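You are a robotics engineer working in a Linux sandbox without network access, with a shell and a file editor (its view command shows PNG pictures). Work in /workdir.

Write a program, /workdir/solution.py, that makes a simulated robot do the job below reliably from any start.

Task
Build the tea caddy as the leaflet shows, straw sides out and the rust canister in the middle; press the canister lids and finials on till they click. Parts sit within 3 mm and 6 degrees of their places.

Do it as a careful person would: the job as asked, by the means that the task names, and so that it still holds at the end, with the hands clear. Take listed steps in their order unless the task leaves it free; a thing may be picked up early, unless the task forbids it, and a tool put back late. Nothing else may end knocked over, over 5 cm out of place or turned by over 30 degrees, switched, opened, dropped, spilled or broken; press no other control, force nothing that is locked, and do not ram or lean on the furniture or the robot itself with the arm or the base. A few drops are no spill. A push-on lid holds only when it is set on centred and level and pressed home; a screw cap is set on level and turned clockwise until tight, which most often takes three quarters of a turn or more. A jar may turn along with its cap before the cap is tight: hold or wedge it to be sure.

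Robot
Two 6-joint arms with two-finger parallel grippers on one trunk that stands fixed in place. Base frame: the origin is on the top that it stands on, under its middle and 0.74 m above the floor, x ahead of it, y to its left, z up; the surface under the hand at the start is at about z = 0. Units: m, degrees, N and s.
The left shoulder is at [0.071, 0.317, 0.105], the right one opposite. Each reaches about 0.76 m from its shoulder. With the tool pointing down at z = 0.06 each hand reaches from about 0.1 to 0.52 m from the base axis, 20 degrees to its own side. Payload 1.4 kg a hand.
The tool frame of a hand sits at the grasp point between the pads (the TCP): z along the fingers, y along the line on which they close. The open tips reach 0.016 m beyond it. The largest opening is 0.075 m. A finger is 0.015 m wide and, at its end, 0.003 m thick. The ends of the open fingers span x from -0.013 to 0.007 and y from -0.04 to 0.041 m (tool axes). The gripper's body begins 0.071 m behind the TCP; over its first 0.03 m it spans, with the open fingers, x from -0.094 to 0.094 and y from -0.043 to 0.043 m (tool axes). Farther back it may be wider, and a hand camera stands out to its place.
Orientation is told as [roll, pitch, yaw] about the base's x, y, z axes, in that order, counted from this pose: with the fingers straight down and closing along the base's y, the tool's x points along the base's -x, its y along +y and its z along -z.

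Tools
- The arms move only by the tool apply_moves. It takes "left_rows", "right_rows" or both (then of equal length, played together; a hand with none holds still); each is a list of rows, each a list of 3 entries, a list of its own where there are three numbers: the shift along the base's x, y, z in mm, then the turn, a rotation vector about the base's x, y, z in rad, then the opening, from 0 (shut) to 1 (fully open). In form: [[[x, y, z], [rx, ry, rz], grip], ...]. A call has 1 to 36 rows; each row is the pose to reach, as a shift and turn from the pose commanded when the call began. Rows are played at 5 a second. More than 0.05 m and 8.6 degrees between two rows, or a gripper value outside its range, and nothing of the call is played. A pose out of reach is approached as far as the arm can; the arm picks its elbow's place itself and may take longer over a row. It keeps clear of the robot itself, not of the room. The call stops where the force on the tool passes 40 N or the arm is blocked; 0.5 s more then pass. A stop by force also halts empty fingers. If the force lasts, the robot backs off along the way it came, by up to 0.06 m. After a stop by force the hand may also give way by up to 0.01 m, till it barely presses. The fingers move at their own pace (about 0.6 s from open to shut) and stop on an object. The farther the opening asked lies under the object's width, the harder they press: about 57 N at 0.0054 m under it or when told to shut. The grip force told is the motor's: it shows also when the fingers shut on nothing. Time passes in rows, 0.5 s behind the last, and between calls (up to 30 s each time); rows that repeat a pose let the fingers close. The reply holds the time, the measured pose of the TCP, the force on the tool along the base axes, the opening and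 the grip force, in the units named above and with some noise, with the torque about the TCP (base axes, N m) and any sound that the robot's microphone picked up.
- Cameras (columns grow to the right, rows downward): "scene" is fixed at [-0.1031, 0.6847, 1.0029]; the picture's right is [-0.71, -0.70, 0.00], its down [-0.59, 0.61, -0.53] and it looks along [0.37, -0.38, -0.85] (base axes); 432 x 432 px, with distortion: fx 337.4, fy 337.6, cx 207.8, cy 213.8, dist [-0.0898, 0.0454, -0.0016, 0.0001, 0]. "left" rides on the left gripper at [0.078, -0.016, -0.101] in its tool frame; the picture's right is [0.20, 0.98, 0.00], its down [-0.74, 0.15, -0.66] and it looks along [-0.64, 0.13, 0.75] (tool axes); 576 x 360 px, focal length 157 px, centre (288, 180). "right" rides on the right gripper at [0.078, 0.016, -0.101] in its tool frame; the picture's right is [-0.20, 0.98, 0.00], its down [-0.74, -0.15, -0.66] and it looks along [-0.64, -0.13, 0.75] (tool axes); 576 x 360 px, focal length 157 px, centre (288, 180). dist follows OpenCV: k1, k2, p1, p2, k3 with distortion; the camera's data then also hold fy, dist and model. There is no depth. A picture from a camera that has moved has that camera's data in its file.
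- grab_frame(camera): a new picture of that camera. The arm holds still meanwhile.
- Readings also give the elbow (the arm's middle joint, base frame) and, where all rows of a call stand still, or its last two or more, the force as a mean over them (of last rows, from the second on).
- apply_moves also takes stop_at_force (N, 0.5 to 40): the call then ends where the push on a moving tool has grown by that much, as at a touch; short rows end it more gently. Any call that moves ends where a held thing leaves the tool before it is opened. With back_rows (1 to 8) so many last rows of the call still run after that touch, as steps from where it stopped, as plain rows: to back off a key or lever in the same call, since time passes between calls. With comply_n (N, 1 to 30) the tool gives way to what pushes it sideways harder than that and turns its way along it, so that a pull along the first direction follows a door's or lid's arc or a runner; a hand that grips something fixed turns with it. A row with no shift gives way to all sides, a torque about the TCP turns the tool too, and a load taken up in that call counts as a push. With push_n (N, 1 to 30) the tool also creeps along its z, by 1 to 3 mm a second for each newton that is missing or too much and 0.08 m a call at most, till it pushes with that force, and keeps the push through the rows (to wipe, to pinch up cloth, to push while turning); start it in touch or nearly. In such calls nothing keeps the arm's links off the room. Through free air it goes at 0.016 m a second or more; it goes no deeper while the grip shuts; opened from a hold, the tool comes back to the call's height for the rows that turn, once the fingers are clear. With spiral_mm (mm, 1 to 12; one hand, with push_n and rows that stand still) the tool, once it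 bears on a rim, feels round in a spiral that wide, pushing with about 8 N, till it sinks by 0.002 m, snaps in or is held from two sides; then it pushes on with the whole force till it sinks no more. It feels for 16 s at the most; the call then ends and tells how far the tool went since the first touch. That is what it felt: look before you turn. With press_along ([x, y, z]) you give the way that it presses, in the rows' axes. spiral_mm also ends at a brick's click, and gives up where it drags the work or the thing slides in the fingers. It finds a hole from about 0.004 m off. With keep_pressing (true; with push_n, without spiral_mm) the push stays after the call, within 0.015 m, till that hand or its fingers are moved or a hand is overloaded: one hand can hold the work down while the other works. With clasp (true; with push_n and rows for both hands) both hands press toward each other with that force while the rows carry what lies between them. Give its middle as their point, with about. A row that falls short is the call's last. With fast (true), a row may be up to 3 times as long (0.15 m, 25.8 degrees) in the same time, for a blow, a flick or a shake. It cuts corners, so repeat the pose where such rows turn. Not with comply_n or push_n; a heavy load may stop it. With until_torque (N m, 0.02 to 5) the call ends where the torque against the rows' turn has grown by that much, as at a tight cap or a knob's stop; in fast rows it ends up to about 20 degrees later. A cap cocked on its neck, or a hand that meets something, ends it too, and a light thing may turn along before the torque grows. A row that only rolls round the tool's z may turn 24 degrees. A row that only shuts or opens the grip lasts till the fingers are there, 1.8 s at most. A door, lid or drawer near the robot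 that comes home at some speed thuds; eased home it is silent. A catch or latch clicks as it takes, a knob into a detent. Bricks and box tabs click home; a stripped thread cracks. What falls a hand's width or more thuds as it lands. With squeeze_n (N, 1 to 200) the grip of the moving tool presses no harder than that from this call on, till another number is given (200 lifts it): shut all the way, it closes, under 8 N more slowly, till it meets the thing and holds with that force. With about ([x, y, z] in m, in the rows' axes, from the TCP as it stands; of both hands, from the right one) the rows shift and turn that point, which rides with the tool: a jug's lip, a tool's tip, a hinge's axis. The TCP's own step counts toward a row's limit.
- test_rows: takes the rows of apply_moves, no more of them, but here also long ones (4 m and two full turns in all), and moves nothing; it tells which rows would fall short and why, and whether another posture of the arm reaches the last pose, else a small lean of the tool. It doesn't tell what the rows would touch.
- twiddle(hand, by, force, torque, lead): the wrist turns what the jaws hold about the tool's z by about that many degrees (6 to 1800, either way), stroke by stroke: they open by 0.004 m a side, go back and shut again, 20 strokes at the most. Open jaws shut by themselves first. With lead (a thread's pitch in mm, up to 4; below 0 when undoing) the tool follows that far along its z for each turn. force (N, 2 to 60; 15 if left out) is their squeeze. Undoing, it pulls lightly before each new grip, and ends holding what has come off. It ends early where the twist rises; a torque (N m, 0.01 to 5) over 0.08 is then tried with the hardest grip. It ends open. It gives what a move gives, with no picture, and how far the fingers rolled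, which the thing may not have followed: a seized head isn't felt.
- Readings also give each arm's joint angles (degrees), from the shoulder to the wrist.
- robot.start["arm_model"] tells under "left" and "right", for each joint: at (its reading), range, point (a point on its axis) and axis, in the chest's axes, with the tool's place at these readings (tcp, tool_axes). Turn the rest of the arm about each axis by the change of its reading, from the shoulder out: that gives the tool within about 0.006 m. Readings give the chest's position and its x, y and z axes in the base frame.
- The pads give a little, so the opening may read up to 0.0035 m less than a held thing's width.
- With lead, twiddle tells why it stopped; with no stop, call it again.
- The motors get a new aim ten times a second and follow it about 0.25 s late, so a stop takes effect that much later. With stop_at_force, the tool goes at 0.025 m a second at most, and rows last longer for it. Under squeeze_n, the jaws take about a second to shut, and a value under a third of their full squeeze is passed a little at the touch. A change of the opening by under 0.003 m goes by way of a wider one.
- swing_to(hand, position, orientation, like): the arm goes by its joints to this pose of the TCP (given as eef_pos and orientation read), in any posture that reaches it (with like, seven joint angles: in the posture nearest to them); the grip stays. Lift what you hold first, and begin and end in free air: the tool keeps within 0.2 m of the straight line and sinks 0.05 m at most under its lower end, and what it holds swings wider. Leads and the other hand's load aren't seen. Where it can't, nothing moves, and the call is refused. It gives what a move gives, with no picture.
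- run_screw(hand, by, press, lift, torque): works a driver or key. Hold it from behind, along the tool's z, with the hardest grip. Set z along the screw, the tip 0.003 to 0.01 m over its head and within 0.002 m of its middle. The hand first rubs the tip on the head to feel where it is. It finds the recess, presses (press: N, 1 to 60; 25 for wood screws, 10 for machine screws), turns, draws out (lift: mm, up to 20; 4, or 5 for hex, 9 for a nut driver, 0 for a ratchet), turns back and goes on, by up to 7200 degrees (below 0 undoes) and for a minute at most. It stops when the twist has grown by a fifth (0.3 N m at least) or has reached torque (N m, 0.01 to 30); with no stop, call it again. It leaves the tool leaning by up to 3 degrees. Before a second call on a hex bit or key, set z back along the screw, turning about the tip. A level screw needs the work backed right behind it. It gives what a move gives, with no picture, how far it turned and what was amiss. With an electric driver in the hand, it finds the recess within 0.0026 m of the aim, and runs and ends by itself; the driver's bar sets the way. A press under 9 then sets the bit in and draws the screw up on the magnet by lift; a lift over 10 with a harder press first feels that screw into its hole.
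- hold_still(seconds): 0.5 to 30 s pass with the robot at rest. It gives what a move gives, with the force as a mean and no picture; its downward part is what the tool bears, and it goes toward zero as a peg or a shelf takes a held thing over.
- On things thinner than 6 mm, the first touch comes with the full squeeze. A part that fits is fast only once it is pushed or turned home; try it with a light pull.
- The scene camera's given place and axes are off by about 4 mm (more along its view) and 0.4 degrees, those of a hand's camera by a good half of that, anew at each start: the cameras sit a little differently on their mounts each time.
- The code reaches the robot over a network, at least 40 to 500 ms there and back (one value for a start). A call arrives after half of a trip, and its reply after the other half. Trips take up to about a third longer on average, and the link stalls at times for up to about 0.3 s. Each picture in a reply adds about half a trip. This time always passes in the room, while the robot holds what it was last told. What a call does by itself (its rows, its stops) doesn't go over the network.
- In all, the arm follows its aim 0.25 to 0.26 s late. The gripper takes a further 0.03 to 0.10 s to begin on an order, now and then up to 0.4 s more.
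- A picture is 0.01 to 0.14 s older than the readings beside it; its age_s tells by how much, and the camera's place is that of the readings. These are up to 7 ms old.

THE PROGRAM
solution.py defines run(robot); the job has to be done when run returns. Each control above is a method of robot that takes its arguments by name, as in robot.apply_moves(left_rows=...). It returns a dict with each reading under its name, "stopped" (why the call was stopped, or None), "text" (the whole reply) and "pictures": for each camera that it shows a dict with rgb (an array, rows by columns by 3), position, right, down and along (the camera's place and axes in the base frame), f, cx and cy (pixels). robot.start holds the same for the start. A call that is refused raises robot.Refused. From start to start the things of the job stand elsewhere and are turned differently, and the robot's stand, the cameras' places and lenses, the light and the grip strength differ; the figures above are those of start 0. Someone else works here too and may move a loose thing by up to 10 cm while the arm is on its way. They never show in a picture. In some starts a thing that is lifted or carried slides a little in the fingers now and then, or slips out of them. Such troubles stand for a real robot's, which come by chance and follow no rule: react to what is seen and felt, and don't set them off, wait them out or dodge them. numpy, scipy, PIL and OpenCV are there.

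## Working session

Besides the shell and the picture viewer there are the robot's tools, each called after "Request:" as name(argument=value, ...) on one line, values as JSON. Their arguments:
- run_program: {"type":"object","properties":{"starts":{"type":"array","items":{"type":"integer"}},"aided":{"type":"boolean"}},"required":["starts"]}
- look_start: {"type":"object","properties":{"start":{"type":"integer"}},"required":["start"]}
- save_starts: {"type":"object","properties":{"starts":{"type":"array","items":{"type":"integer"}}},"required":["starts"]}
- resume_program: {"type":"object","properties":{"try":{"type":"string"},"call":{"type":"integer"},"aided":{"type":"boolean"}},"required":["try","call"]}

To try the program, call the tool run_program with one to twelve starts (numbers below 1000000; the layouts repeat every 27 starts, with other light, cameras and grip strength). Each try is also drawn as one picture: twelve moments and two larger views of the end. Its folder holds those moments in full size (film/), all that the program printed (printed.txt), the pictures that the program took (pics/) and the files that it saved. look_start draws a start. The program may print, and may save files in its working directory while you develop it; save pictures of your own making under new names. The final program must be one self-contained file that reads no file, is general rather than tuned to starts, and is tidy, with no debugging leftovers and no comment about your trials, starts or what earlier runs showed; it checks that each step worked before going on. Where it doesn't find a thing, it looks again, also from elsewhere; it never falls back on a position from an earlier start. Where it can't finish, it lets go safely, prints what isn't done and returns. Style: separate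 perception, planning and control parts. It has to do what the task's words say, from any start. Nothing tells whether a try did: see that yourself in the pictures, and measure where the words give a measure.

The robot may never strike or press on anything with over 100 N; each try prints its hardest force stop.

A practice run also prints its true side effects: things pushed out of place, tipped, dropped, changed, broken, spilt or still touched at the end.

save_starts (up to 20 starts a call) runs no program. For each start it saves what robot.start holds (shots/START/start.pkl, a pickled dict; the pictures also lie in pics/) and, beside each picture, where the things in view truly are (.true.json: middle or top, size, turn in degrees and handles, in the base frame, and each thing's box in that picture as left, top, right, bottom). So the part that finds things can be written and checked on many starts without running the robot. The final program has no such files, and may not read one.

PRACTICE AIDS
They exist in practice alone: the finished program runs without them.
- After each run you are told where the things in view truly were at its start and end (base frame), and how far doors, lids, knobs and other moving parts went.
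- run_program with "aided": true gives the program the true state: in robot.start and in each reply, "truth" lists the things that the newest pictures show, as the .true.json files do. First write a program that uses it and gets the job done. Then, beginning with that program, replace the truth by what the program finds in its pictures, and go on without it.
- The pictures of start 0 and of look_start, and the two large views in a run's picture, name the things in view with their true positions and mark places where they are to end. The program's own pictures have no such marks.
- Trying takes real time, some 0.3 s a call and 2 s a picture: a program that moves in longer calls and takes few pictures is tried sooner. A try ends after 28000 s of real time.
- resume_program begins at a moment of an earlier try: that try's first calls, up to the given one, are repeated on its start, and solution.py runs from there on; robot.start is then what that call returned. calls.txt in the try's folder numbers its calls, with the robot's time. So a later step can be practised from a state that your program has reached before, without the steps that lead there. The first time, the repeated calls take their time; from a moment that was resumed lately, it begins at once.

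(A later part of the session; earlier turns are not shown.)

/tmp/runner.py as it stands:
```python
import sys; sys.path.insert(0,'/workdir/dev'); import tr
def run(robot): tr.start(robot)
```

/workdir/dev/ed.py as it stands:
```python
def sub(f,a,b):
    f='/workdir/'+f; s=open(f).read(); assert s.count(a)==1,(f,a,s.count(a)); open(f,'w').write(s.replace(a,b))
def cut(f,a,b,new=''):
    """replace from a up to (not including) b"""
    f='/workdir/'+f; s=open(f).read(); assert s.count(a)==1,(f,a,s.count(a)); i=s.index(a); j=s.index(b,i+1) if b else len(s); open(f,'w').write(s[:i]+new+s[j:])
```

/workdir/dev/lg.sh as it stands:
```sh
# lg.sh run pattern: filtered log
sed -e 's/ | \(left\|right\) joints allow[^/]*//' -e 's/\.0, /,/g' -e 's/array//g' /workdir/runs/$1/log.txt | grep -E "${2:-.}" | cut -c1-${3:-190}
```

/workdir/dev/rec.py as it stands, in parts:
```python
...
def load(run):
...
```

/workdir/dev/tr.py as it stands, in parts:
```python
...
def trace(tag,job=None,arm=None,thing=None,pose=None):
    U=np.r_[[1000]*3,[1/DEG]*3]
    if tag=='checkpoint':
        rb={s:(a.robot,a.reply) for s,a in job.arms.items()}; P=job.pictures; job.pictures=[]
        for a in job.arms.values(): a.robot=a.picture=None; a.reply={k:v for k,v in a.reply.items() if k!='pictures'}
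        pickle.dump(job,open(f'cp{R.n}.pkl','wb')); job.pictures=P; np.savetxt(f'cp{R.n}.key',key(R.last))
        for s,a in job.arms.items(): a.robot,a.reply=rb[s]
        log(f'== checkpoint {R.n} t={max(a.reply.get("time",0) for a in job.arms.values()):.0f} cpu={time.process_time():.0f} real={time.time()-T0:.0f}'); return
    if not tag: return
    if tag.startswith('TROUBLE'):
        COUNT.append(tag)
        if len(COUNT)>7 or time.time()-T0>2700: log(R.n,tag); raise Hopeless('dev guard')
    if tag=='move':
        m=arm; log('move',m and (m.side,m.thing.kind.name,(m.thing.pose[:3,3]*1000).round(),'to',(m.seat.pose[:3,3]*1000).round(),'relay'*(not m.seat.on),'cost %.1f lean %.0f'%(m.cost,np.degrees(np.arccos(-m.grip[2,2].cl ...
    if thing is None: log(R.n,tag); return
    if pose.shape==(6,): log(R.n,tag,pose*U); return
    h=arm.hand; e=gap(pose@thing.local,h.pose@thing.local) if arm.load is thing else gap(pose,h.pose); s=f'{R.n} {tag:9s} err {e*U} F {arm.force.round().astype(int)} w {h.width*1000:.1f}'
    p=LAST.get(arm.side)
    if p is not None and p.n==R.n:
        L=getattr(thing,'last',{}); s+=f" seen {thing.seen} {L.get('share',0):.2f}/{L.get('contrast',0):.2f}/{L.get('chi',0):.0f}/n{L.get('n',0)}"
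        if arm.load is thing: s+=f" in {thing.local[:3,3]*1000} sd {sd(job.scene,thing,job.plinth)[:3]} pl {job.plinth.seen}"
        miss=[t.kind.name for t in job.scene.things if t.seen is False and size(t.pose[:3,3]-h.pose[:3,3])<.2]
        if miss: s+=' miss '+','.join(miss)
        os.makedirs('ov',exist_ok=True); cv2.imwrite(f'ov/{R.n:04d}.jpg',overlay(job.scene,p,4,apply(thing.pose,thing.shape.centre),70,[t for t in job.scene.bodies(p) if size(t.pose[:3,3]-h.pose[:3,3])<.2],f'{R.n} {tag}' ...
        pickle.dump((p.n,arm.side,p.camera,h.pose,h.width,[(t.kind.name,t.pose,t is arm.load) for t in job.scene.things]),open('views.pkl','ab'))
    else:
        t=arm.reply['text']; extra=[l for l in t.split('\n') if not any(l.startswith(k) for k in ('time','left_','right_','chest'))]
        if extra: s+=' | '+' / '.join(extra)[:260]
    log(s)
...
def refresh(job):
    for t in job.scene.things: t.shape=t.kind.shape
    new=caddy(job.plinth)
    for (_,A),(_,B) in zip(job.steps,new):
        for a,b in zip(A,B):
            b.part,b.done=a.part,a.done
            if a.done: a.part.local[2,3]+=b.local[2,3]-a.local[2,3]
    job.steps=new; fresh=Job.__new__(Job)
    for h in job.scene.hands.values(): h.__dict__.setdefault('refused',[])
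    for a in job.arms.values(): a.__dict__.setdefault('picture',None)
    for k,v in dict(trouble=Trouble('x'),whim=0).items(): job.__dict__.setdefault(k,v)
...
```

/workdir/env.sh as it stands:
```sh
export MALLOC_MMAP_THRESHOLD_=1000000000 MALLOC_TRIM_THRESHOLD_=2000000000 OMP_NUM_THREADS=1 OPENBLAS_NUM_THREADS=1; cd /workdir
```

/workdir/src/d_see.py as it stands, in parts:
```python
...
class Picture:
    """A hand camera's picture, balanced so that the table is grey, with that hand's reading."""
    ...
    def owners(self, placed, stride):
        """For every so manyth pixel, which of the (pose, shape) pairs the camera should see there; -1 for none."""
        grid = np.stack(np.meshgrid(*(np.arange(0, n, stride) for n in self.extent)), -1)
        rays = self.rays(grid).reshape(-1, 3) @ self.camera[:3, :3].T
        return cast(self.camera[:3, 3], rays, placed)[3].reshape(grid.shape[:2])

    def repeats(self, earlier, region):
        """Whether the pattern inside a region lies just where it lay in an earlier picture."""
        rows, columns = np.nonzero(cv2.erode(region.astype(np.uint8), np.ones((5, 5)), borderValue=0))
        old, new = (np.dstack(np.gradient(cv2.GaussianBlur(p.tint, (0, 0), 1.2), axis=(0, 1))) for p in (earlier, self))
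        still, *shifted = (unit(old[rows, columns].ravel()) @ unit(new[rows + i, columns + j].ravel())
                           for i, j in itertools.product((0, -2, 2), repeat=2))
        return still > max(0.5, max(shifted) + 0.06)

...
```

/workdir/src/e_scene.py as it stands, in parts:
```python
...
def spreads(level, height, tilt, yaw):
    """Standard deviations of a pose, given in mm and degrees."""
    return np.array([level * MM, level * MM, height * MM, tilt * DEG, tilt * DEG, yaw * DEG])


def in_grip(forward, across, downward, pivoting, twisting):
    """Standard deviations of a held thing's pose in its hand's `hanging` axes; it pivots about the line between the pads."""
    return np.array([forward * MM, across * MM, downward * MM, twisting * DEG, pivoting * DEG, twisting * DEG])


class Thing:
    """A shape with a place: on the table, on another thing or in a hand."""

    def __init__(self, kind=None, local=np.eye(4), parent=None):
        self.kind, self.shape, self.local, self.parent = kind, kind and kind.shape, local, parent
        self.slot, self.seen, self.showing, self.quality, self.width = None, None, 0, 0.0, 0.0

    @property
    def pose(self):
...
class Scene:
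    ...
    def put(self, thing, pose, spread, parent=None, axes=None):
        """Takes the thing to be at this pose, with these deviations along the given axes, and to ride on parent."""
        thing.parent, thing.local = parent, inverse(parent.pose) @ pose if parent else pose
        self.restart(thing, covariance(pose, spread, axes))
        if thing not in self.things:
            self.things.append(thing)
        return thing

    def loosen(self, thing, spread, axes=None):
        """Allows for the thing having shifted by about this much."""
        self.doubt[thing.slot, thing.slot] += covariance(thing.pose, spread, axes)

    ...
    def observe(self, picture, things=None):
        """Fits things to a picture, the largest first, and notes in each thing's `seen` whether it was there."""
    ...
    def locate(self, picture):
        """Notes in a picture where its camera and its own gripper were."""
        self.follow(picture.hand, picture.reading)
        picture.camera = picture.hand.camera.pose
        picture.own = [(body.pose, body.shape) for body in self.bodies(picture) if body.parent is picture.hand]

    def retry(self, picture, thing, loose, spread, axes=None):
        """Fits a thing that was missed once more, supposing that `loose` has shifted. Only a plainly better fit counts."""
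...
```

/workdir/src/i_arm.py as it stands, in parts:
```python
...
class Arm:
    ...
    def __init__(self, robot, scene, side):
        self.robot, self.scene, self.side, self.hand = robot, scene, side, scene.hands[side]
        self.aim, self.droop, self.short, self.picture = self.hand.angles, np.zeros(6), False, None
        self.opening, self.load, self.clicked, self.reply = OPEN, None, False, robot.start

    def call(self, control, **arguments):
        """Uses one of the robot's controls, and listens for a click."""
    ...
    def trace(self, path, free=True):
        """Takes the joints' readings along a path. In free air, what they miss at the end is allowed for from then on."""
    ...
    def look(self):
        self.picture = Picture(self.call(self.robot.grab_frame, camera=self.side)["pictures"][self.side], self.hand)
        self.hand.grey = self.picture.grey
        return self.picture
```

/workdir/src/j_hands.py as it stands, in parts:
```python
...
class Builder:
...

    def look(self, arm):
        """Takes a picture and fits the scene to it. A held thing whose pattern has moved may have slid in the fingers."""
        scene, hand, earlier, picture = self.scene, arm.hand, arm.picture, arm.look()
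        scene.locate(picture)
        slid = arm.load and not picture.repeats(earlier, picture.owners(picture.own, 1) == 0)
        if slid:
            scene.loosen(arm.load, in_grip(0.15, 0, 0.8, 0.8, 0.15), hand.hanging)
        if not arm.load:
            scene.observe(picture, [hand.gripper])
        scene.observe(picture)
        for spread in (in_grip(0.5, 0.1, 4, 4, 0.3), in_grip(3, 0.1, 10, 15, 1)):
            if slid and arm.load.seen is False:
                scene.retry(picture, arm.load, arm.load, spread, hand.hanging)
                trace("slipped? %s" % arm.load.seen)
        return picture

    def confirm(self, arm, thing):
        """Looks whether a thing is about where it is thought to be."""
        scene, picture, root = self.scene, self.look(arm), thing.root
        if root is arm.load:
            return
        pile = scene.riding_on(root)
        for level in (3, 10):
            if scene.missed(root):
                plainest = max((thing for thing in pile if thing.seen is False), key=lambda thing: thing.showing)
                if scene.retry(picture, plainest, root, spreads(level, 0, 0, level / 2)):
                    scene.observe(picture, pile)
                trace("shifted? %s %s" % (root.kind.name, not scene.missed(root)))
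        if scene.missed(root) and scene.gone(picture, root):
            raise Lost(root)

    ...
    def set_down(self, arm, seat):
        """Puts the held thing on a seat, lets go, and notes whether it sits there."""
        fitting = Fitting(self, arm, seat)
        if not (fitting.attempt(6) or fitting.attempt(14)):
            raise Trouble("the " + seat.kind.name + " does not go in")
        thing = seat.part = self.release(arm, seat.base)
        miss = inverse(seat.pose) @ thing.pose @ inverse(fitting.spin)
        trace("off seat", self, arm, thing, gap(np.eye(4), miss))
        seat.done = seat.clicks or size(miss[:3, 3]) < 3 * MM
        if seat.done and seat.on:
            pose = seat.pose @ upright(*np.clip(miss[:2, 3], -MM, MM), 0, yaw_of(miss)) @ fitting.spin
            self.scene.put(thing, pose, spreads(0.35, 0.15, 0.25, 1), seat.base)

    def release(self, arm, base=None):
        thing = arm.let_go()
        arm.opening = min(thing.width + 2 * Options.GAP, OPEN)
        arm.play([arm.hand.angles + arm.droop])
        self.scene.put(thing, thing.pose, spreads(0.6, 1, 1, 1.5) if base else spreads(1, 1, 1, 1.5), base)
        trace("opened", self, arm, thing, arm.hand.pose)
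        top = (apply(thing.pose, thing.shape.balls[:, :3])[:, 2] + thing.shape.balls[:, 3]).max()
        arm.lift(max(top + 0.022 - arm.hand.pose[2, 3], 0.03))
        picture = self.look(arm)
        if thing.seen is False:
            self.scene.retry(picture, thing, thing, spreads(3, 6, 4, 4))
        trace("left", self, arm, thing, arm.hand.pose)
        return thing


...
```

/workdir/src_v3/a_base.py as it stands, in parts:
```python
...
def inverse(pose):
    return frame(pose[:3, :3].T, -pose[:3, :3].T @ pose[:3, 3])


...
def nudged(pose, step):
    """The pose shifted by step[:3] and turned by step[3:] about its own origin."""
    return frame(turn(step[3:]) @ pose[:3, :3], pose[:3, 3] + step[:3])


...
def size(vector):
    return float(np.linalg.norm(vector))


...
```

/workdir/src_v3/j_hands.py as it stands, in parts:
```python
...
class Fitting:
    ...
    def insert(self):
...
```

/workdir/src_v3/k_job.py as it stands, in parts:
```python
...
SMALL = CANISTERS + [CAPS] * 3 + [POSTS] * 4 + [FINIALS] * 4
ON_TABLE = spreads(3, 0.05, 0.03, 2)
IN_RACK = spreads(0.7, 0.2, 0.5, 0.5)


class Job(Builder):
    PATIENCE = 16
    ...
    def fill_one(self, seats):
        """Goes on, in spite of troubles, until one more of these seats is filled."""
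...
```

```bash
cd /workdir; . ./env.sh; python - <<'E'
import sys; sys.path.insert(0,'dev')
from ed import *
cut('src/j_hands.py','    def look(self, arm):','        if root is arm.load:','''    def look(self, arm):
        """Takes a picture and fits the scene to it. A held thing whose pattern has moved may have slid in the fingers."""
        scene, picture = self.scene, arm.look()
        scene.locate(picture)
        slid = arm.load and not picture.repeats(arm.snapshot, picture.owners(picture.own, 1) == 0)
        if slid:
            scene.loosen(arm.load, in_grip(0.15, 0, 0.8, 0.8, 0.15), arm.hand.hanging)
        if not arm.load:
            scene.observe(picture, [arm.hand.gripper])
        scene.observe(picture)
        if not slid or arm.load.seen is not False:
            arm.snapshot = picture
        picture.slid = slid
        return picture

    def confirm(self, arm, thing):
        """Looks whether a thing, and what the hand holds, are about where they are thought to be."""
        scene, picture, root = self.scene, self.look(arm), thing.root
        for spread in (in_grip(0.5, 0.1, 4, 4, 0.3), in_grip(3, 0.1, 10, 15, 1)):
            if arm.snapshot is not picture:
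                if scene.retry(picture, arm.load, arm.load, spread, arm.hand.hanging):
                    arm.snapshot = picture
                trace("slipped? %s" % arm.load.seen)
''')
cut('src/i_arm.py','        self.picture = Picture(self.call','','''        picture = Picture(self.call(self.robot.grab_frame, camera=self.side)["pictures"][self.side], self.hand)
        self.hand.grey = picture.grey
        return picture
''')
sub('src/i_arm.py','self.short, self.picture =','self.short, self.snapshot =')
sub('dev/tr.py',"setdefault('picture',None)","setdefault('snapshot',None)")
sub('dev/tr.py',"a.robot=a.picture=None;","a.robot=None; snaps[a]=a.snapshot; a.snapshot=None;")
sub('dev/tr.py',"P=job.pictures; job.pictures=[]","P=job.pictures; job.pictures=[]; snaps={}")
sub('dev/tr.py',"a.robot,a.reply=rb[s]","a.robot,a.reply=rb[s]; a.snapshot=snaps[a]")
sub('dev/tr.py','''s+=f" in {''','''s+=f" {'S'*bool(getattr(p,'slid',0))}in {''')
E
cat >> dev/tr.py <<'E'
def some(k):
    def then(job):
        n=k
        for _,seats in job.steps:
            while n and not all(s.done for s in seats): job.fill_one([s for s in seats if not s.done]); n-=1
    return then
E
printf "import sys; sys.path.insert(0,'/workdir/dev'); import tr\ndef run(robot): tr.start(robot,tr.some(3))\n" > solution.py
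(python dev/pj.py 019_start45 019_start32 017_start5 & python dev/pj.py 018_start12 018_start20 018_start23; wait)
```

```text
019_start45 23 68 nisters l25!:12 l50~:12 l0:0 l50~:9 l0:0 l30:5|er lids l5:1 l25:4 r5~:3 l0:0|posts l5:0 l5:0 l5:1 l25:4|panels l10:1 l10:2 l5:3 l10~:6 l5:2|collar l0:0|finials l5:2 l5:2 l5:2 l10:3|rst lid l10:1
018_start12 23 82 nisters l0:0 l25:4 l0:0|er lids l20:3 r0~:3 l0:0 r30~:5 l0:0|posts l5:0 l10:1 l20:2 l60~:14 l5:0|panels l5:0 l5:2 l5:2 l5:3|collar l0:0|finials l5:2 l10:2 l15:3 r35~:9 l5:2|rst lid l21:2
018_start20 23 54 nisters l40~:7 l0:0 l0:0 l0:0|er lids l0:0 r20:2 r0~:3 l0:0|posts l5:0 l5:0 l5:0 l30~:7 l0:1|panels l0:1 l5:1 l0:2 l5:5|collar l0:0|finials l0:2 l5:2 l5:2 l10:3|rst lid l10:2
019_start32 23 113 nisters l0:0 l0:0 l0:0|er lids r0~:3 l0:0 r15~:4 l0:0 r15~:4 l0:0|posts l5:0 l25:4 l30:5 l0~_:40 r45~:11 l0:3|panels l0:0 l0:2 l0~:4 l0:0 l0~:6 l0:3|collar l0:0|finials l5:2 l5:2 l5:2 l20:4|rst lid l10:2
018_start23 23 69 nisters l0:0 l35~:6 l0:0 l0:0|er lids l10:1 l25:4 r35~:6 l0:0|posts l5:0 l5:0 l15:2 l60~d:21 l10:1|panels l5:0 l5:1 l10:3 l5:3|collar l0:0|finials l5:2 l5:2 l5:2 r15~:6 l10:3|rst lid l20:2
017_start5 23 92 nisters l0:0 l0:0 l0:0|er lids r0~:3 l0:0 r15~:4 l0:0 r15~:4 l0:0|posts l5:0 l25:4 l30:5 l0~_:41 r45~:11 l0:3|panels l0:0 l0:2 l0~:4 l0:0 l0~:7 l0:3|collar l0:0|finials l5:2 l5:2 l5:2 l20:4|rst lid l10:2
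```

Request:
resume_program(try="019_start32", call=51)

```text
start 32: the program ran to its end; ended at 310 s after 102 calls; force stops 0; side effects: none; picture: runs/021_start32/film.png
truly, at the start (base frame, m): caddy plinth middle [0.252, 0.211, 0.048], turned -11.0 degrees; teal tea canister middle [0.422, 0.485, 0.021], turned -99.0 degrees; rust tea canister middle [0.329, 0.62, 0.021], turned -10.0 degrees; golden tea canister middle [0.482, 0.417, 0.021], turned 8.0 degrees; grooved post middle [0.473, 0.659, 0.03], turned 111.0 degrees; grooved post middle [0.474, 0.243, 0.03], turned 161.0 degrees; grooved post middle [0.134, 0.422, 0.012], turned -52.0 degrees; grooved post middle [0.525, 0.626, 0.03], turned 56.0 degrees; short straw panel middle [0.216, 0.451, 0.035], turned -117.0 degrees; short straw panel middle [0.251, 0.432, 0.035], turned -117.0 degrees; long straw panel middle [0.287, 0.414, 0.035], turned -117.0 degrees; long straw panel middle [0.322, 0.395, 0.035], turned -117.0 degrees; caddy collar middle [0.223, -0.026, 0.005], turned -64.0 degrees; sunburst lid middle [0.45, -0.037, 0.016], turned -81.0 degrees; canister lid middle [0.465, -0.174, 0.006], turned 147.0 degrees; canister lid middle [0.578, -0.274, 0.006], turned -150.0 degrees
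truly, at the end (base frame, m): caddy plinth middle [0.252, 0.211, 0.048], turned -11.0 degrees; teal tea canister middle [0.298, 0.203, 0.039], turned 174.0 degrees; rust tea canister middle [0.253, 0.212, 0.039], turned -52.0 degrees; golden tea canister middle [0.207, 0.22, 0.039], turned -19.0 degrees; grooved post middle [0.473, 0.659, 0.03], turned 111.0 degrees; grooved post middle [0.474, 0.243, 0.03], turned 161.0 degrees; grooved post middle [0.134, 0.422, 0.012], turned -52.0 degrees; grooved post middle [0.525, 0.626, 0.03], turned 56.0 degrees; short straw panel middle [0.216, 0.451, 0.035], turned -117.0 degrees; short straw panel middle [0.251, 0.432, 0.035], turned -117.0 degrees; long straw panel middle [0.287, 0.414, 0.035], turned -117.0 degrees; long straw panel middle [0.322, 0.395, 0.035], turned -117.0 degrees; caddy collar middle [0.223, -0.026, 0.005], turned -64.0 degrees; sunburst lid middle [0.45, -0.037, 0.016], turned -81.0 degrees; canister lid middle [0.207, 0.22, 0.061], turned -164.0 degrees; canister lid middle [0.578, -0.274, 0.006], turned -150.0 degrees
undone ['canister lids', 'posts', 'panels', 'collar', 'finials', 'sunburst lid']
```

```bash
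cd /workdir; . ./env.sh; bash dev/lg.sh 021_start32 'move|lifted|above|entry |stuck|seated|slipp|TROU|bare|halted|off seat' 170
```

```text
move ('left', 'rust canister', ([326,619,  0.0]), 'to', ([247,211, 18.0]), '', 'cost 0.0 lean 0')
55 above     err [0.0 0.0 0.0 0.0 0.0 0.0] F [1 2 1] w 54.3 seen True 0.94/0.76/0/n135
64 lifted    err [0.0 0.0 0.0 0.0 0.0 0.0] F [-2 -1 -2] w 39.2 seen True 0.76/0.48/1/n161 Sin [ 0.5 -0.0 27.7] sd [0.7 0.5 0.8] pl None
66 above     err [0.0 0.0 0.0 0.0 0.0 0.0] F [ 4 -2  3] w 39.2 seen True 0.63/0.52/0/n153 in [ 0.5 -0.0 27.6] sd [0.4 0.3 0.5] pl True
69 entry     err [ 0.6 -1.6  0.3 -0.1 -0.0 -0.2] F [ 0 -1  0] w 39.2 seen False 0.37/0.31/0/n138 in [ 0.5 -0.0 27.6] sd [0.4 0.2 0.5] pl True miss rust canister
73 seated    err [ 0.1 -0.1  0.7  0.0  0.3 -0.0] F [-1  1  1] w 39.0 seen False 0.43/0.43/1/n136 in [ 0.5 -0.0 27.6] sd [0.4 0.2 0.5] pl True miss rust canister
76 off seat [ 0.5  0.1  1.1  0.5  0.2 -0.0]
move ('left', 'golden canister', ([478,415, -0.0]), 'to', ([201,221, 18.0]), '', 'cost 0.2 lean 5')
79 above     err [0.0 0.0 0.0 0.0 0.0 0.0] F [6 1 2] w 54.0 seen True 0.96/0.97/2/n76
89 lifted    err [0.0 0.0 0.0 0.0 0.0 0.0] F [ 0 -1 -2] w 39.5 seen True 0.92/0.67/0/n90 Sin [ 2.2 -0.0 28.4] sd [0.6 0.5 0.6] pl None
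91 above     err [0.0 0.0 0.0 0.0 0.0 0.0] F [1 0 0] w 39.4 seen True 0.70/0.60/0/n81 in [ 2.3  0.0 28.4] sd [0.4 0.2 0.5] pl True
94 entry     err [-1.5  0.6 -1.3  0.3  0.2 -0.3] F [1 0 0] w 39.4 seen False 0.39/0.21/0/n51 in [ 2.3  0.0 28.4] sd [0.4 0.2 0.4] pl True miss golden canister,rust canist
98 seated    err [-0.2  0.4  0.2  0.1  0.0  0.0] F [ 1  1 -2] w 39.4 seen True 0.66/0.41/0/n53 in [ 2.4  0.0 28.3] sd [0.4 0.2 0.4] pl True miss rust canister
101 off seat [ 0.3 -0.4  0.4  0.3 -1.5  0.0]
move ('right', 'canister lid', ([ 456,-176,  -0.0]), 'to', ([160,100,  0.0]), 'relay', 'cost 3.1 lean 0')
105 above     err [0.0 0.0 0.0 0.0 0.0 0.0] F [1 0 0] w 55.7 seen True 1.00/1.00/3/n39
114 lifted    err [0.0 0.0 0.0 0.0 0.0 0.0] F [-1 -1  0] w 41.2 seen True 0.90/0.93/1/n58 Sin [-0.9  0.2 18.2] sd [0.5 0.3 0.7] pl None
116 above     err [0.0 0.0 0.0 0.0 0.0 0.0] F [2 4 0] w 41.2 seen True 0.91/0.56/0/n57 Sin [-1.0  0.2 18.2] sd [0.4 0.3 0.7] pl True
121 seated    err [1.1 2.9 1.5 0.2 0.0 0.1] F [-2 -4 -1] w 41.2 seen True 0.96/0.67/0/n57 in [-1.0  0.2 18.3] sd [0.4 0.2 0.6] pl True
124 off seat [1.0 3.3 1.2 0.2 0.2 0.1]
move ('left', 'canister lid', ([161,103,  1.0]), 'to', ([201,221, 55.0]), '', 'cost 0.0 lean 0')
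129 above     err [0.0 0.0 0.0 0.0 0.0 0.0] F [0 0 0] w 56.4 seen True 1.00/0.94/4/n37
139 lifted    err [0.0 0.0 0.0 0.0 0.0 0.0] F [ 0 -2 -2] w 41.3 seen True 0.74/0.27/1/n57 Sin [-1.2  0.1 16.2] sd [0.3 0.4 0.6] pl True miss rust canister
141 above     err [0.0 0.0 0.0 0.0 0.0 0.0] F [ 0  2 -2] w 41.3 seen True 0.65/0.46/0/n37 Sin [-1.1  0.2 16.5] sd [0.4 0.2 0.7] pl True
144 entry     err [-0.2  0.2  0.2 -0.1 -0.0 -0.1] F [ 2 -2  1] w 41.3 seen True 0.64/0.41/0/n25 Sin [-1.2  0.2 16.4] sd [0.4 0.2 0.7] pl True miss rust canister
148 seated    err [ 0.7 -0.1 -0.4  0.0  0.2 -0.1] F [ 2 -1  0] w 41.3 seen True 0.79/0.49/0/n28 Sin [-1.2  0.2 16.4] sd [0.5 0.2 0.7] pl True miss rust canister
151 off seat [ 0.6  0.2 -0.2 -0.1  0.2 -0.1]
```

```bash
cd /workdir; . ./env.sh; python - <<'E'
import sys; sys.path.insert(0,'dev')
from ed import *
cut('src/j_hands.py','        miss = inverse(seat.pose) @ thing.pose @ inverse(fitting.spin)','    def release(','''        place = seat.pose @ fitting.spin
        miss = gap(place, thing.pose)
        trace("off seat", self, arm, thing, miss)
        seat.done = seat.clicks or size(miss[:3]) < 3 * MM
        if not seat.on:
            self.scene.put(thing, nudged(place, miss * (1, 1, 0, 0, 0, 1)), ON_TABLE)
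        elif seat.done:
            play = spreads(1, 0, 0, 10)
            self.scene.put(thing, nudged(place, np.clip(miss, -play, play)), spreads(0.35, 0.15, 0.25, 1), seat.base)

''')
sub('src/k_job.py','''ON_TABLE = spreads(3, 0.05, 0.03, 2)
IN_RACK = spreads(0.7, 0.2, 0.5, 0.5)
''','')
sub('src/e_scene.py','''class Thing:''','''ON_TABLE = spreads(3, 0.05, 0.03, 2)
IN_RACK = spreads(0.7, 0.2, 0.5, 0.5)


class Thing:''')
E
cp /tmp/runner.py solution.py; python -c "
import sys; sys.path.insert(0,'dev'); import tr"; cat dev/st.py
```

```text
# st.py run... : one line per run: per move (kind:pecks) and troubles
import sys,re
for run in sys.argv[1:]:
    L=open(f'/workdir/runs/{run}/log.txt').read().split('\n'); out=[]; cur=None
    for l in L:
        if l.startswith('move') and "'" in l:
            k=l.split("'"); cur=[k[1][0]+'.'+k[3].split()[-1][:4]+('~' if 'relay' in l else '')+re.search(r'lean (\d+)',l).group(1),0]; out.append(cur)
        elif cur and ' stuck ' in l: cur[1]+=1
        elif re.search('TROUBLE|found|slipped|shifted|skip|halted|looking|GAVE|Error|astray|recoloured|flipped|undone',l): out.append(['['+re.sub(r'\s+',' ',l)[:110]+']',0])
    cp=[l for l in L if l.startswith('==')]
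    print(run,' '.join(a+(':%d'%b if b else '') for a,b in out),cp[-1] if cp else '','\n')
```

Request:
run_program(starts=[62,64,65,72])

```text
start 62: the program ran to its end; ended at 992 s after 684 calls; force stops 0; side effects: none; picture: runs/022_start62/film.png
truly, at the start (base frame, m): caddy plinth middle [0.221, 0.139, 0.048], turned -159.0 degrees; teal tea canister middle [0.477, 0.269, 0.021], turned 90.0 degrees; rust tea canister middle [0.276, 0.6, 0.021], turned -149.0 degrees; golden tea canister middle [0.488, 0.355, 0.021], turned -120.0 degrees; grooved post middle [0.327, 0.51, 0.03], turned -62.0 degrees; grooved post middle [0.193, 0.365, 0.03], turned -122.0 degrees; grooved post middle [0.454, 0.539, 0.03], turned -126.0 degrees; grooved post middle [0.455, 0.106, 0.03], turned -49.0 degrees; short straw panel middle [0.256, 0.36, 0.035], turned -87.0 degrees; short straw panel middle [0.296, 0.363, 0.035], turned -87.0 degrees; long straw panel middle [0.336, 0.365, 0.035], turned -87.0 degrees; long straw panel middle [0.376, 0.367, 0.035], turned -87.0 degrees; caddy collar middle [0.262, -0.133, 0.005], turned -84.0 degrees; sunburst lid middle [0.463, -0.052, 0.016], turned -93.0 degrees; canister lid middle [0.32, -0.286, 0.006], turned -22.0 degrees; canister lid middle [0.231, -0.297, 0.006], turned -106.0 degrees
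truly, at the end (base frame, m): caddy plinth middle [0.221, 0.139, 0.048], turned -159.0 degrees; teal tea canister middle [0.178, 0.122, 0.039], turned 60.0 degrees; rust tea canister middle [0.22, 0.139, 0.039], turned 142.0 degrees; golden tea canister middle [0.264, 0.155, 0.039], turned -145.0 degrees; grooved post middle [0.165, 0.063, 0.048], turned -159.0 degrees; grooved post middle [0.277, 0.215, 0.048], turned -158.0 degrees; grooved post middle [0.128, 0.157, 0.048], turned -160.0 degrees; grooved post middle [0.313, 0.122, 0.048], turned -74.0 degrees; short straw panel middle [0.296, 0.168, 0.048], turned 112.0 degrees; short straw panel middle [0.146, 0.109, 0.048], turned -68.0 degrees; long straw panel middle [0.239, 0.093, 0.048], turned 22.0 degrees; long straw panel middle [0.203, 0.186, 0.048], turned -159.0 degrees; caddy collar middle [0.221, 0.139, 0.083], turned 21.0 degrees; sunburst lid middle [0.463, -0.052, 0.016], turned -93.0 degrees; canister lid middle [0.178, 0.122, 0.061], turned 39.0 degrees; canister lid middle [0.22, 0.139, 0.061], turned 80.0 degrees
undone ['finials', 'sunburst lid']

start 64: the program ran to its end; ended at 1090 s after 737 calls; force stops 0; side effects: none; picture: runs/022_start64/film.png
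truly, at the start (base frame, m): caddy plinth middle [0.383, 0.248, 0.048], turned -87.0 degrees; teal tea canister middle [0.361, 0.46, 0.021], turned -3.0 degrees; rust tea canister middle [0.492, 0.407, 0.021], turned -142.0 degrees; golden tea canister middle [0.283, 0.608, 0.021], turned 163.0 degrees; grooved post middle [0.478, 0.473, 0.03], turned -92.0 degrees; grooved post middle [0.378, 0.719, 0.03], turned 114.0 degrees; grooved post middle [0.256, 0.288, 0.03], turned -137.0 degrees; grooved post middle [0.148, 0.254, 0.03], turned -67.0 degrees; short straw panel middle [0.17, 0.477, 0.035], turned -93.0 degrees; long straw panel middle [0.25, 0.473, 0.035], turned -93.0 degrees; long straw panel middle [0.29, 0.471, 0.035], turned -93.0 degrees; caddy collar middle [0.22, 0.029, 0.005], turned -171.0 degrees; sunburst lid middle [0.46, 0.038, 0.016], turned 120.0 degrees; canister lid middle [0.317, -0.206, 0.006], turned -156.0 degrees; canister lid middle [0.41, -0.237, 0.006], turned 78.0 degrees; canister lid middle [0.61, -0.151, 0.006], turned 108.0 degrees
truly, at the end (base frame, m): caddy plinth middle [0.383, 0.248, 0.048], turned -87.0 degrees; grooved post middle [0.437, 0.171, 0.048], turned -86.0 degrees; grooved post middle [0.328, 0.325, 0.048], turned -87.0 degrees; grooved post middle [0.337, 0.165, 0.048], turned 2.0 degrees; short straw panel middle [0.387, 0.168, 0.048], turned 4.0 degrees; long straw panel middle [0.333, 0.246, 0.048], turned -86.0 degrees; caddy collar middle [0.382, 0.247, 0.083], turned 94.0 degrees; sunburst lid middle [0.383, 0.247, 0.097], turned 94.0 degrees; brass finial middle [0.338, 0.165, 0.1], turned 24.0 degrees; brass finial middle [0.328, 0.325, 0.1], turned -42.0 degrees; brass finial middle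 [0.437, 0.171, 0.1], turned -147.0 degrees; brass finial middle [0.428, 0.331, 0.1], turned 91.0 degrees; panel rack middle [0.229, 0.474, 0.009], turned -93.0 degrees
undone []

start 65: the program ran to its end; ended at 361 s after 127 calls; force stops 0; side effects: caddy base is still touched; picture: runs/022_start65/film.png
truly, at the start (base frame, m): caddy plinth middle [0.334, 0.265, 0.048], turned 94.0 degrees; teal tea canister middle [0.459, 0.471, 0.021], turned 108.0 degrees; rust tea canister middle [0.266, 0.756, 0.021], turned -176.0 degrees; golden tea canister middle [0.464, 0.57, 0.021], turned 79.0 degrees; grooved post middle [0.55, 0.523, 0.03], turned 60.0 degrees; grooved post middle [0.491, 0.352, 0.03], turned -126.0 degrees; grooved post middle [0.147, 0.262, 0.03], turned -36.0 degrees; grooved post middle [0.522, 0.194, 0.03], turned 124.0 degrees; short straw panel middle [0.251, 0.547, 0.035], turned -127.0 degrees; short straw panel middle [0.283, 0.523, 0.035], turned -127.0 degrees; long straw panel middle [0.315, 0.499, 0.035], turned -127.0 degrees; long straw panel middle [0.347, 0.475, 0.035], turned -127.0 degrees; caddy collar middle [0.22, -0.013, 0.005], turned 85.0 degrees; sunburst lid middle [0.452, 0.002, 0.016], turned -89.0 degrees; canister lid middle [0.502, -0.279, 0.006], turned -55.0 degrees; canister lid middle [0.454, -0.202, 0.006], turned -51.0 degrees
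truly, at the end (base frame, m): caddy plinth middle [0.127, 0.455, 0.399], turned 73.0 degrees; teal tea canister middle [0.39, 0.5, 0.021], turned -111.0 degrees; rust tea canister middle [0.354, 0.478, 0.02], turned -65.0 degrees; golden tea canister middle [0.478, 0.619, 0.021], turned 105.0 degrees; grooved post middle [0.559, 0.539, 0.03], turned 4.0 degrees; grooved post middle [0.147, 0.262, 0.03], turned -36.0 degrees; grooved post middle [0.541, 0.167, 0.012], turned -55.0 degrees; short straw panel middle [-0.006, 0.541, 0.035], turned -40.0 degrees; short straw panel middle [0.021, 0.571, 0.035], turned -40.0 degrees; long straw panel middle [0.045, 0.599, 0.035], turned -40.0 degrees; long straw panel middle [0.065, 0.635, 0.035], turned -40.0 degrees; caddy collar middle [0.22, -0.013, 0.005], turned 85.0 degrees; sunburst lid middle [0.452, 0.002, 0.016], turned -89.0 degrees; canister lid middle [0.502, -0.279, 0.006], turned -55.0 degrees; canister lid middle [0.454, -0.202, 0.006], turned -51.0 degrees; canister lid middle [0.353, -0.203, 0.006], turned -11.0 degrees
undone ['canisters', 'canister lids', 'posts', 'panels', 'collar', 'finials', 'sunburst lid']

start 72: the program ran to its end; ended at 1529 s after 804 calls; force stops 0; side effects: none; picture: runs/022_start72/film.png
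truly, at the start (base frame, m): caddy plinth middle [0.363, 0.189, 0.048], turned -139.0 degrees; teal tea canister middle [0.736, 0.429, 0.021], turned -144.0 degrees; rust tea canister middle [0.694, 0.517, 0.021], turned -168.0 degrees; golden tea canister middle [0.653, 0.305, 0.021], turned 62.0 degrees; grooved post middle [0.621, 0.239, 0.03], turned 180.0 degrees; grooved post middle [0.609, 0.374, 0.03], turned 26.0 degrees; grooved post middle [0.396, 0.358, 0.03], turned 165.0 degrees; grooved post middle [0.262, 0.353, 0.03], turned 168.0 degrees; short straw panel middle [0.446, 0.497, 0.035], turned -149.0 degrees; short straw panel middle [0.467, 0.463, 0.035], turned -149.0 degrees; long straw panel middle [0.488, 0.429, 0.035], turned -149.0 degrees; long straw panel middle [0.509, 0.394, 0.035], turned -149.0 degrees; caddy collar middle [0.136, 0.094, 0.005], turned -130.0 degrees; sunburst lid middle [0.28, -0.046, 0.016], turned -131.0 degrees; canister lid middle [0.192, -0.242, 0.006], turned 170.0 degrees; canister lid middle [0.23, -0.169, 0.006], turned -165.0 degrees
truly, at the end (base frame, m): caddy plinth middle [0.363, 0.189, 0.048], turned -139.0 degrees; grooved post middle [0.269, 0.173, 0.048], turned -49.0 degrees; grooved post middle [0.336, 0.098, 0.048], turned 132.0 degrees; grooved post middle [0.389, 0.279, 0.048], turned -139.0 degrees; short straw panel middle [0.302, 0.136, 0.048], turned -48.0 degrees; long straw panel middle [0.33, 0.227, 0.048], turned -138.0 degrees; caddy collar middle [0.363, 0.188, 0.083], turned 42.0 degrees; sunburst lid middle [0.363, 0.189, 0.097], turned -138.0 degrees; brass finial middle [0.456, 0.204, 0.1], turned -37.0 degrees; brass finial middle [0.39, 0.279, 0.1], turned 97.0 degrees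; brass finial middle [0.27, 0.173, 0.1], turned 125.0 degrees; brass finial middle [0.336, 0.098, 0.1], turned -159.0 degrees
undone []
```

```bash
cd /workdir; . ./env.sh; python dev/st.py 022_start62 022_start64 022_start72; bash dev/lg.sh 022_start65 . 200 | head -50
```

```text
022_start62 [26 found 23] l.cani5 l.cani0 l.cani5 r.lid10 r.lid10:4 r.lid15 l.post5 l.post5 l.post10 l.post10:1 l.pane5:1 l.pane5 l.pane5 [431 slipped? False] [431 slipped? False] [434 slipped? False] [434 slipped? True] [434 TROUBLE out of the left arm's reach] l.pane5 [459 slipped? False] [459 slipped? False] [462 slipped? False] [462 slipped? False] l.pane5:1 l.coll10 [520 halted stopped in row 9 (left hand): the held thing left the tool; the commanded pose is now the measured ] [520 TROUBLE the collar is not where it was] [528 found again collar at [ 241.1 -133.5 0.7] from [278.6 -61.1]] l.coll10 l.fini5 l.fini5 l.fini5 r.fini20 [646 halted None row 2 (row 2: the arm would meet the other arm; short by 0.016 m and 2.0 degrees)] [647 halted None row 1 (row 1: the arm would meet the other arm; short by 0.004 m and 1.0 degrees)] [649 halted None row 1 (row 1: the arm would meet the other arm; short by 0.006 m and 1.0 degrees)] [650 halted None row 1 (row 1: the arm would meet the other arm; short by 0.005 m and 1.0 degrees)] [651 halted None row 1 (row 1: the arm would meet the other arm; short by 0.004 m and 1.0 degrees)] [652 halted None row 1 (row 1: the arm would meet the other arm; short by 0.005 m and 1.0 degrees)] [653 halted None row 2 (row 2: the arm would meet the other arm; short by 0.004 m and 1.0 degrees)] [653 TROUBLE the right arm was stopped] [654 halted None row 2 (row 2: the arm would meet the other arm; short by 0.017 m and 0.0 degrees)] [655 halted None row 1 (row 1: the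 arm would meet the other arm; short by 0.019 m and 1.0 degrees)] [655 TROUBLE the right arm was stopped on its way] [656 halted None row 2 (row 2: the arm would meet the other arm; short by 0.017 m and 0.0 degrees)] [657 halted None row 1 (row 1: the arm would meet the other arm; short by 0.018 m and 1.0 degrees)] [657 TROUBLE the right arm was stopped on its way] [658 halted None row 1 (row 1: the arm would meet the other arm; short by 0.019 m and 0.0 degrees)] [659 halted None row 1 (row 1: the arm would meet the other arm; short by 0.019 m and 0.0 degrees)] [659 TROUBLE the right arm was stopped on its way] [660 halted None row 1 (row 1: the arm would meet the other arm; short by 0.019 m and 0.0 degrees)] [661 halted None row 1 (row 1: the arm would meet the other arm; short by 0.018 m and 0.0 degrees)] [661 TROUBLE the right arm was stopped on its way] [662 halted None row 1 (row 1: the arm would meet the other arm; short by 0.02 m and 0.0 degrees)] [663 halted None row 1 (row 1: the arm would meet the other arm; short by 0.018 m and 0.0 degrees)] [663 TROUBLE the right arm was stopped on its way] [GAVE UP dev guard] [664 halted None row 1 (row 1: the arm would meet the other arm; short by 0.019 m and 0.0 degrees)] [665 halted None row 1 (row 1: the arm would meet the other arm; short by 0.018 m and 0.0 degrees)] [671 halted None row 1 (row 1: the arm would meet the other arm; short by 0.004 m and 0.0 degrees)] [678 halted None row 2 (row 2: the arm would meet the other arm; short by 0.007 m and 0.0 degrees)] [680 halted None row 1 (row 1: the arm would meet the other arm; short by 0.013 m and 0.0 degrees)] [681 halted None row 1 (row 1: the arm would meet the other arm; short by 0.026 m and 1.0 degrees)] [682 halted None row 1 (row 1: the arm would meet the other arm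; short by 0.031 m and 1.0 degrees)] [683 halted None row 1 (row 1: the arm would meet the other arm; short by 0.03 m and 1.0 degrees)] [684 halted None row 1 (row 1: the arm would meet the other arm; short by 0.03 m and 1.0 degrees)] [undone ['finials', 'sunburst lid']] == checkpoint 631 t=925 cpu=180 real=1340 

022_start64 [26 found 23] l.cani0 l.cani5 l.cani0 l.lid25:8 r.lid~0 l.lid0 [221 shifted? canister lid False] [221 shifted? canister lid False] [221 TROUBLE the canister lid is not where it was] [230 found again canister lid at [ 309.2 -131.5 -0.2] from [239.2 -99.8]] l.lid10 [237 shifted? canister lid False] [237 shifted? canister lid False] r.lid~25 l.lid0 l.post5 l.post10 l.post5 [375 halted None row 2 (row 2: the arm would meet the robot's body; short by 0.003 m and 0.0 degrees)] l.post15 l.pane0 l.pane5 l.pane5 l.pane~0 l.pane5:1 l.coll0 l.fini0 l.fini5 [619 shifted? finial False] [619 shifted? finial False] l.fini5 r.fini~10 l.fini10 l.lid10 [undone []] == checkpoint 735 t=1084 cpu=204 real=1500 

022_start72 [20 skip view no clear way for the right arm] [24 found 23] l.post~25 l.cani~55 l.cani0 l.cani~50 l.cani0 l.cani30 l.lid5 l.lid25 r.lid~5 l.lid0 [247 halted None row 5 (row 5: the arm would meet the other arm; short by 0.019 m and 3.0 degrees)] [250 halted None row 1 (row 1: the arm would meet the other arm; short by 0.03 m and 4.0 degrees)] [250 TROUBLE the left arm was stopped on its way] l.lid0 [255 shifted? canister lid False] [255 shifted? canister lid False] [255 TROUBLE the canister lid is not where it was] [270 found again canister lid at [ 112.0 -193.4 -1.2] from [ 140.3 -118.8]] r.lid~15 l.lid10:1 [295 halted None row 5 (row 5: the arm would meet the other arm; short by 0.012 m and 2.0 degrees)] l.post5:1 l.post5 l.post5 l.post25 l.pane10 l.pane10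 l.pane5 l.pane~10 l.pane5:1 l.pane5 l.coll0 l.fini5 l.fini5 l.fini5 l.fini10 l.lid10 [undone []] == checkpoint 802 t=1521 cpu=224 real=1875 

26 found 23
== checkpoint 26 t=67 cpu=42 real=135
move ('left', 'teal canister', ([441,478, -0.0]), 'to', ([324,222, 18.0]), '', 'cost 0.0 lean 0')
30 above     err [0.0 0.0 0.0 0.0 0.0 0.0] F [-2  0  0] w 54.8 seen True 0.90/0.80/1/n121
32 take      err [-0.8 -1.0  1.0 -0.1  0.3  0.3] F [-9 -3 -2] w 54.8 seen True 0.79/0.71/0/n139
34 take0     err [-2.2 -2.3 -1.3 -0.3  0.4 -0.0] F [8 4 1] w 54.8 seen True 0.63/0.45/1/n153 miss golden canister
38 gripped   err [ 0.9  0.2  1.9  0.1 -0.2 -0.1] F [-1  0  0] w 38.9
41 lifted    err [0.0 0.0 0.0 0.0 0.0 0.0] F [-3 -1 -1] w 38.9 seen True 0.72/0.43/3/n144 Sin [-0.2 -0.0 29.3] sd [0.4 0.5 0.6] pl None
43 above     err [0.0 0.0 0.0 0.0 0.0 0.0] F [2 0 0] w 38.9 seen True 0.78/0.65/1/n156 in [-0.3 -0.2 29.3] sd [0.3 0.3 0.5] pl True
46 entry     err [ 0.2  0.8  0.3  0.1 -0.3 -0.4] F [-1 -1  1] w 38.9 seen True 0.70/0.45/0/n151 in [-0.4 -0.2 29.3] sd [0.3 0.2 0.5] pl True
50 entry2    err [ 0.4 -0.1  0.9  0.1  0.1 -0.0] F [-4  2 -3] w 38.9
51 down 2.9  err [ 0.1 -0.3 -2.8 -0.0 -0.1  0.0] F [1 0 5] w 38.9
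52 press 0   err [-0.1 -0.1  0.6 -0.0 -0.1 -0.0] F [0 0 0] w 38.9
53 seated    err [ 0.0  0.4  0.6 -0.1 -0.1 -0.0] F [0 0 0] w 38.9 seen True 0.75/0.60/0/n133 in [-0.3 -0.3 29.2] sd [0.3 0.2 0.4] pl True
54 opened    err [0.0 0.0 0.0 0.0 0.0 0.0] F [-1  0 -1] w 48.1
56 left      err [0.0 0.0 0.0 0.0 0.0 0.0] F [ 0  0 -1] w 48.1 seen True 0.72/0.57/1/n134
56 off seat [-0.3  0.1  0.8 -0.7 -0.6 -0.0]
== checkpoint 56 t=145 cpu=48 real=209
move ('left', 'rust canister', ([241,759,  1.0]), 'to', ([320,269, 18.0]), '', 'cost 2.8 lean 5')
59 above     err [0.0 0.0 0.0 0.0 0.0 0.0] F [ 0 -2 -1] w 54.9 seen True 0.77/0.74/1/n109
61 take      err [ 0.4 -1.5  3.5  0.7 -0.3 -0.2] F [1 2 1] w 54.9 seen True 0.73/0.66/1/n130
64 take0     err [ 1.7  1.1  4.3  0.1 -0.1  0.1] F [2 0 2] w 54.9 seen True 0.62/0.41/3/n165
67 gripped   err [-0.1 -0.5 -2.2  0.0  0.0  0.0] F [ 0 -1  0] w 39.5
70 lifted    err [0.0 0.0 0.0 0.0 0.0 0.0] F [ 3  4 -1] w 39.5 seen True 0.65/0.47/0/n158 Sin [-1.9 -0.1 25.8] sd [0.6 0.6 0.7] pl True
72 above     err [0.0 0.0 0.0 0.0 0.0 0.0] F [1 1 1] w 39.5 seen True 0.60/0.48/0/n154 Sin [-1.9 -0.0 25.5] sd [0.3 0.5 0.6] pl True miss teal canister
75 entry     err [ 0.6 -0.5 -0.9  0.2  0.3 -0.1] F [ 0 -1  1] w 39.5 seen True 0.62/0.41/0/n113 in [-1.9 -0.0 25.5] sd [0.2 0.4 0.6] pl True miss teal canister
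75 entry2    err [ 0.6 -0.5  0.1  0.2  0.3 -0.1] F [ 0 -1  1] w 39.5 seen True 0.62/0.41/0/n113 in [-1.9 -0.0 25.5] sd [0.2 0.4 0.6] pl True miss teal canister
76 down 2.9  err [ 0.3 -0.1 -2.9 -0.4  0.2 -0.3] F [ 1 -1  4] w 39.5
77 press 0   err [ 0.0  0.2  0.3 -0.4  0.3 -0.3] F [-2 -1 -1] w 39.5
78 seated    err [ 0.1  0.2  0.3 -0.4  0.3 -0.3] F [-2 -1 -1] w 39.5 seen True 0.70/0.41/0/n105 in [-1.9 -0.0 25.5] sd [0.2 0.4 0.5] pl True miss teal canister
79 opened    err [0.0 0.0 0.0 0.0 0.0 0.0] F [-1  0 -1] w 43.0
81 left      err [0.0 0.0 0.0 0.0 0.0 0.0] F [ 1 -1 -5] w 43.0 seen False 0.25/0.14/8/n87 miss plinth,teal canister,rust canister
81 off seat [ 0.1  0.2  0.3 -0.4  0.3 -0.3]
== checkpoint 81 t=191 cpu=54 real=268
move ('left', 'golden canister', ([444,577, -0.0]), 'to', ([316,315, 18.0]), '', 'cost 0.5 lean 0')
84 shifted? golden canister False
84 shifted? golden canister False
84 bare 0.000 best 0.00
84 TROUBLE the golden canister is not where it was
GAVE UP the golden canister is nowhere to be seen
undone ['canisters', 'canister lids', 'posts', 'panels', 'collar', 'finials', 'sunburst lid']
```

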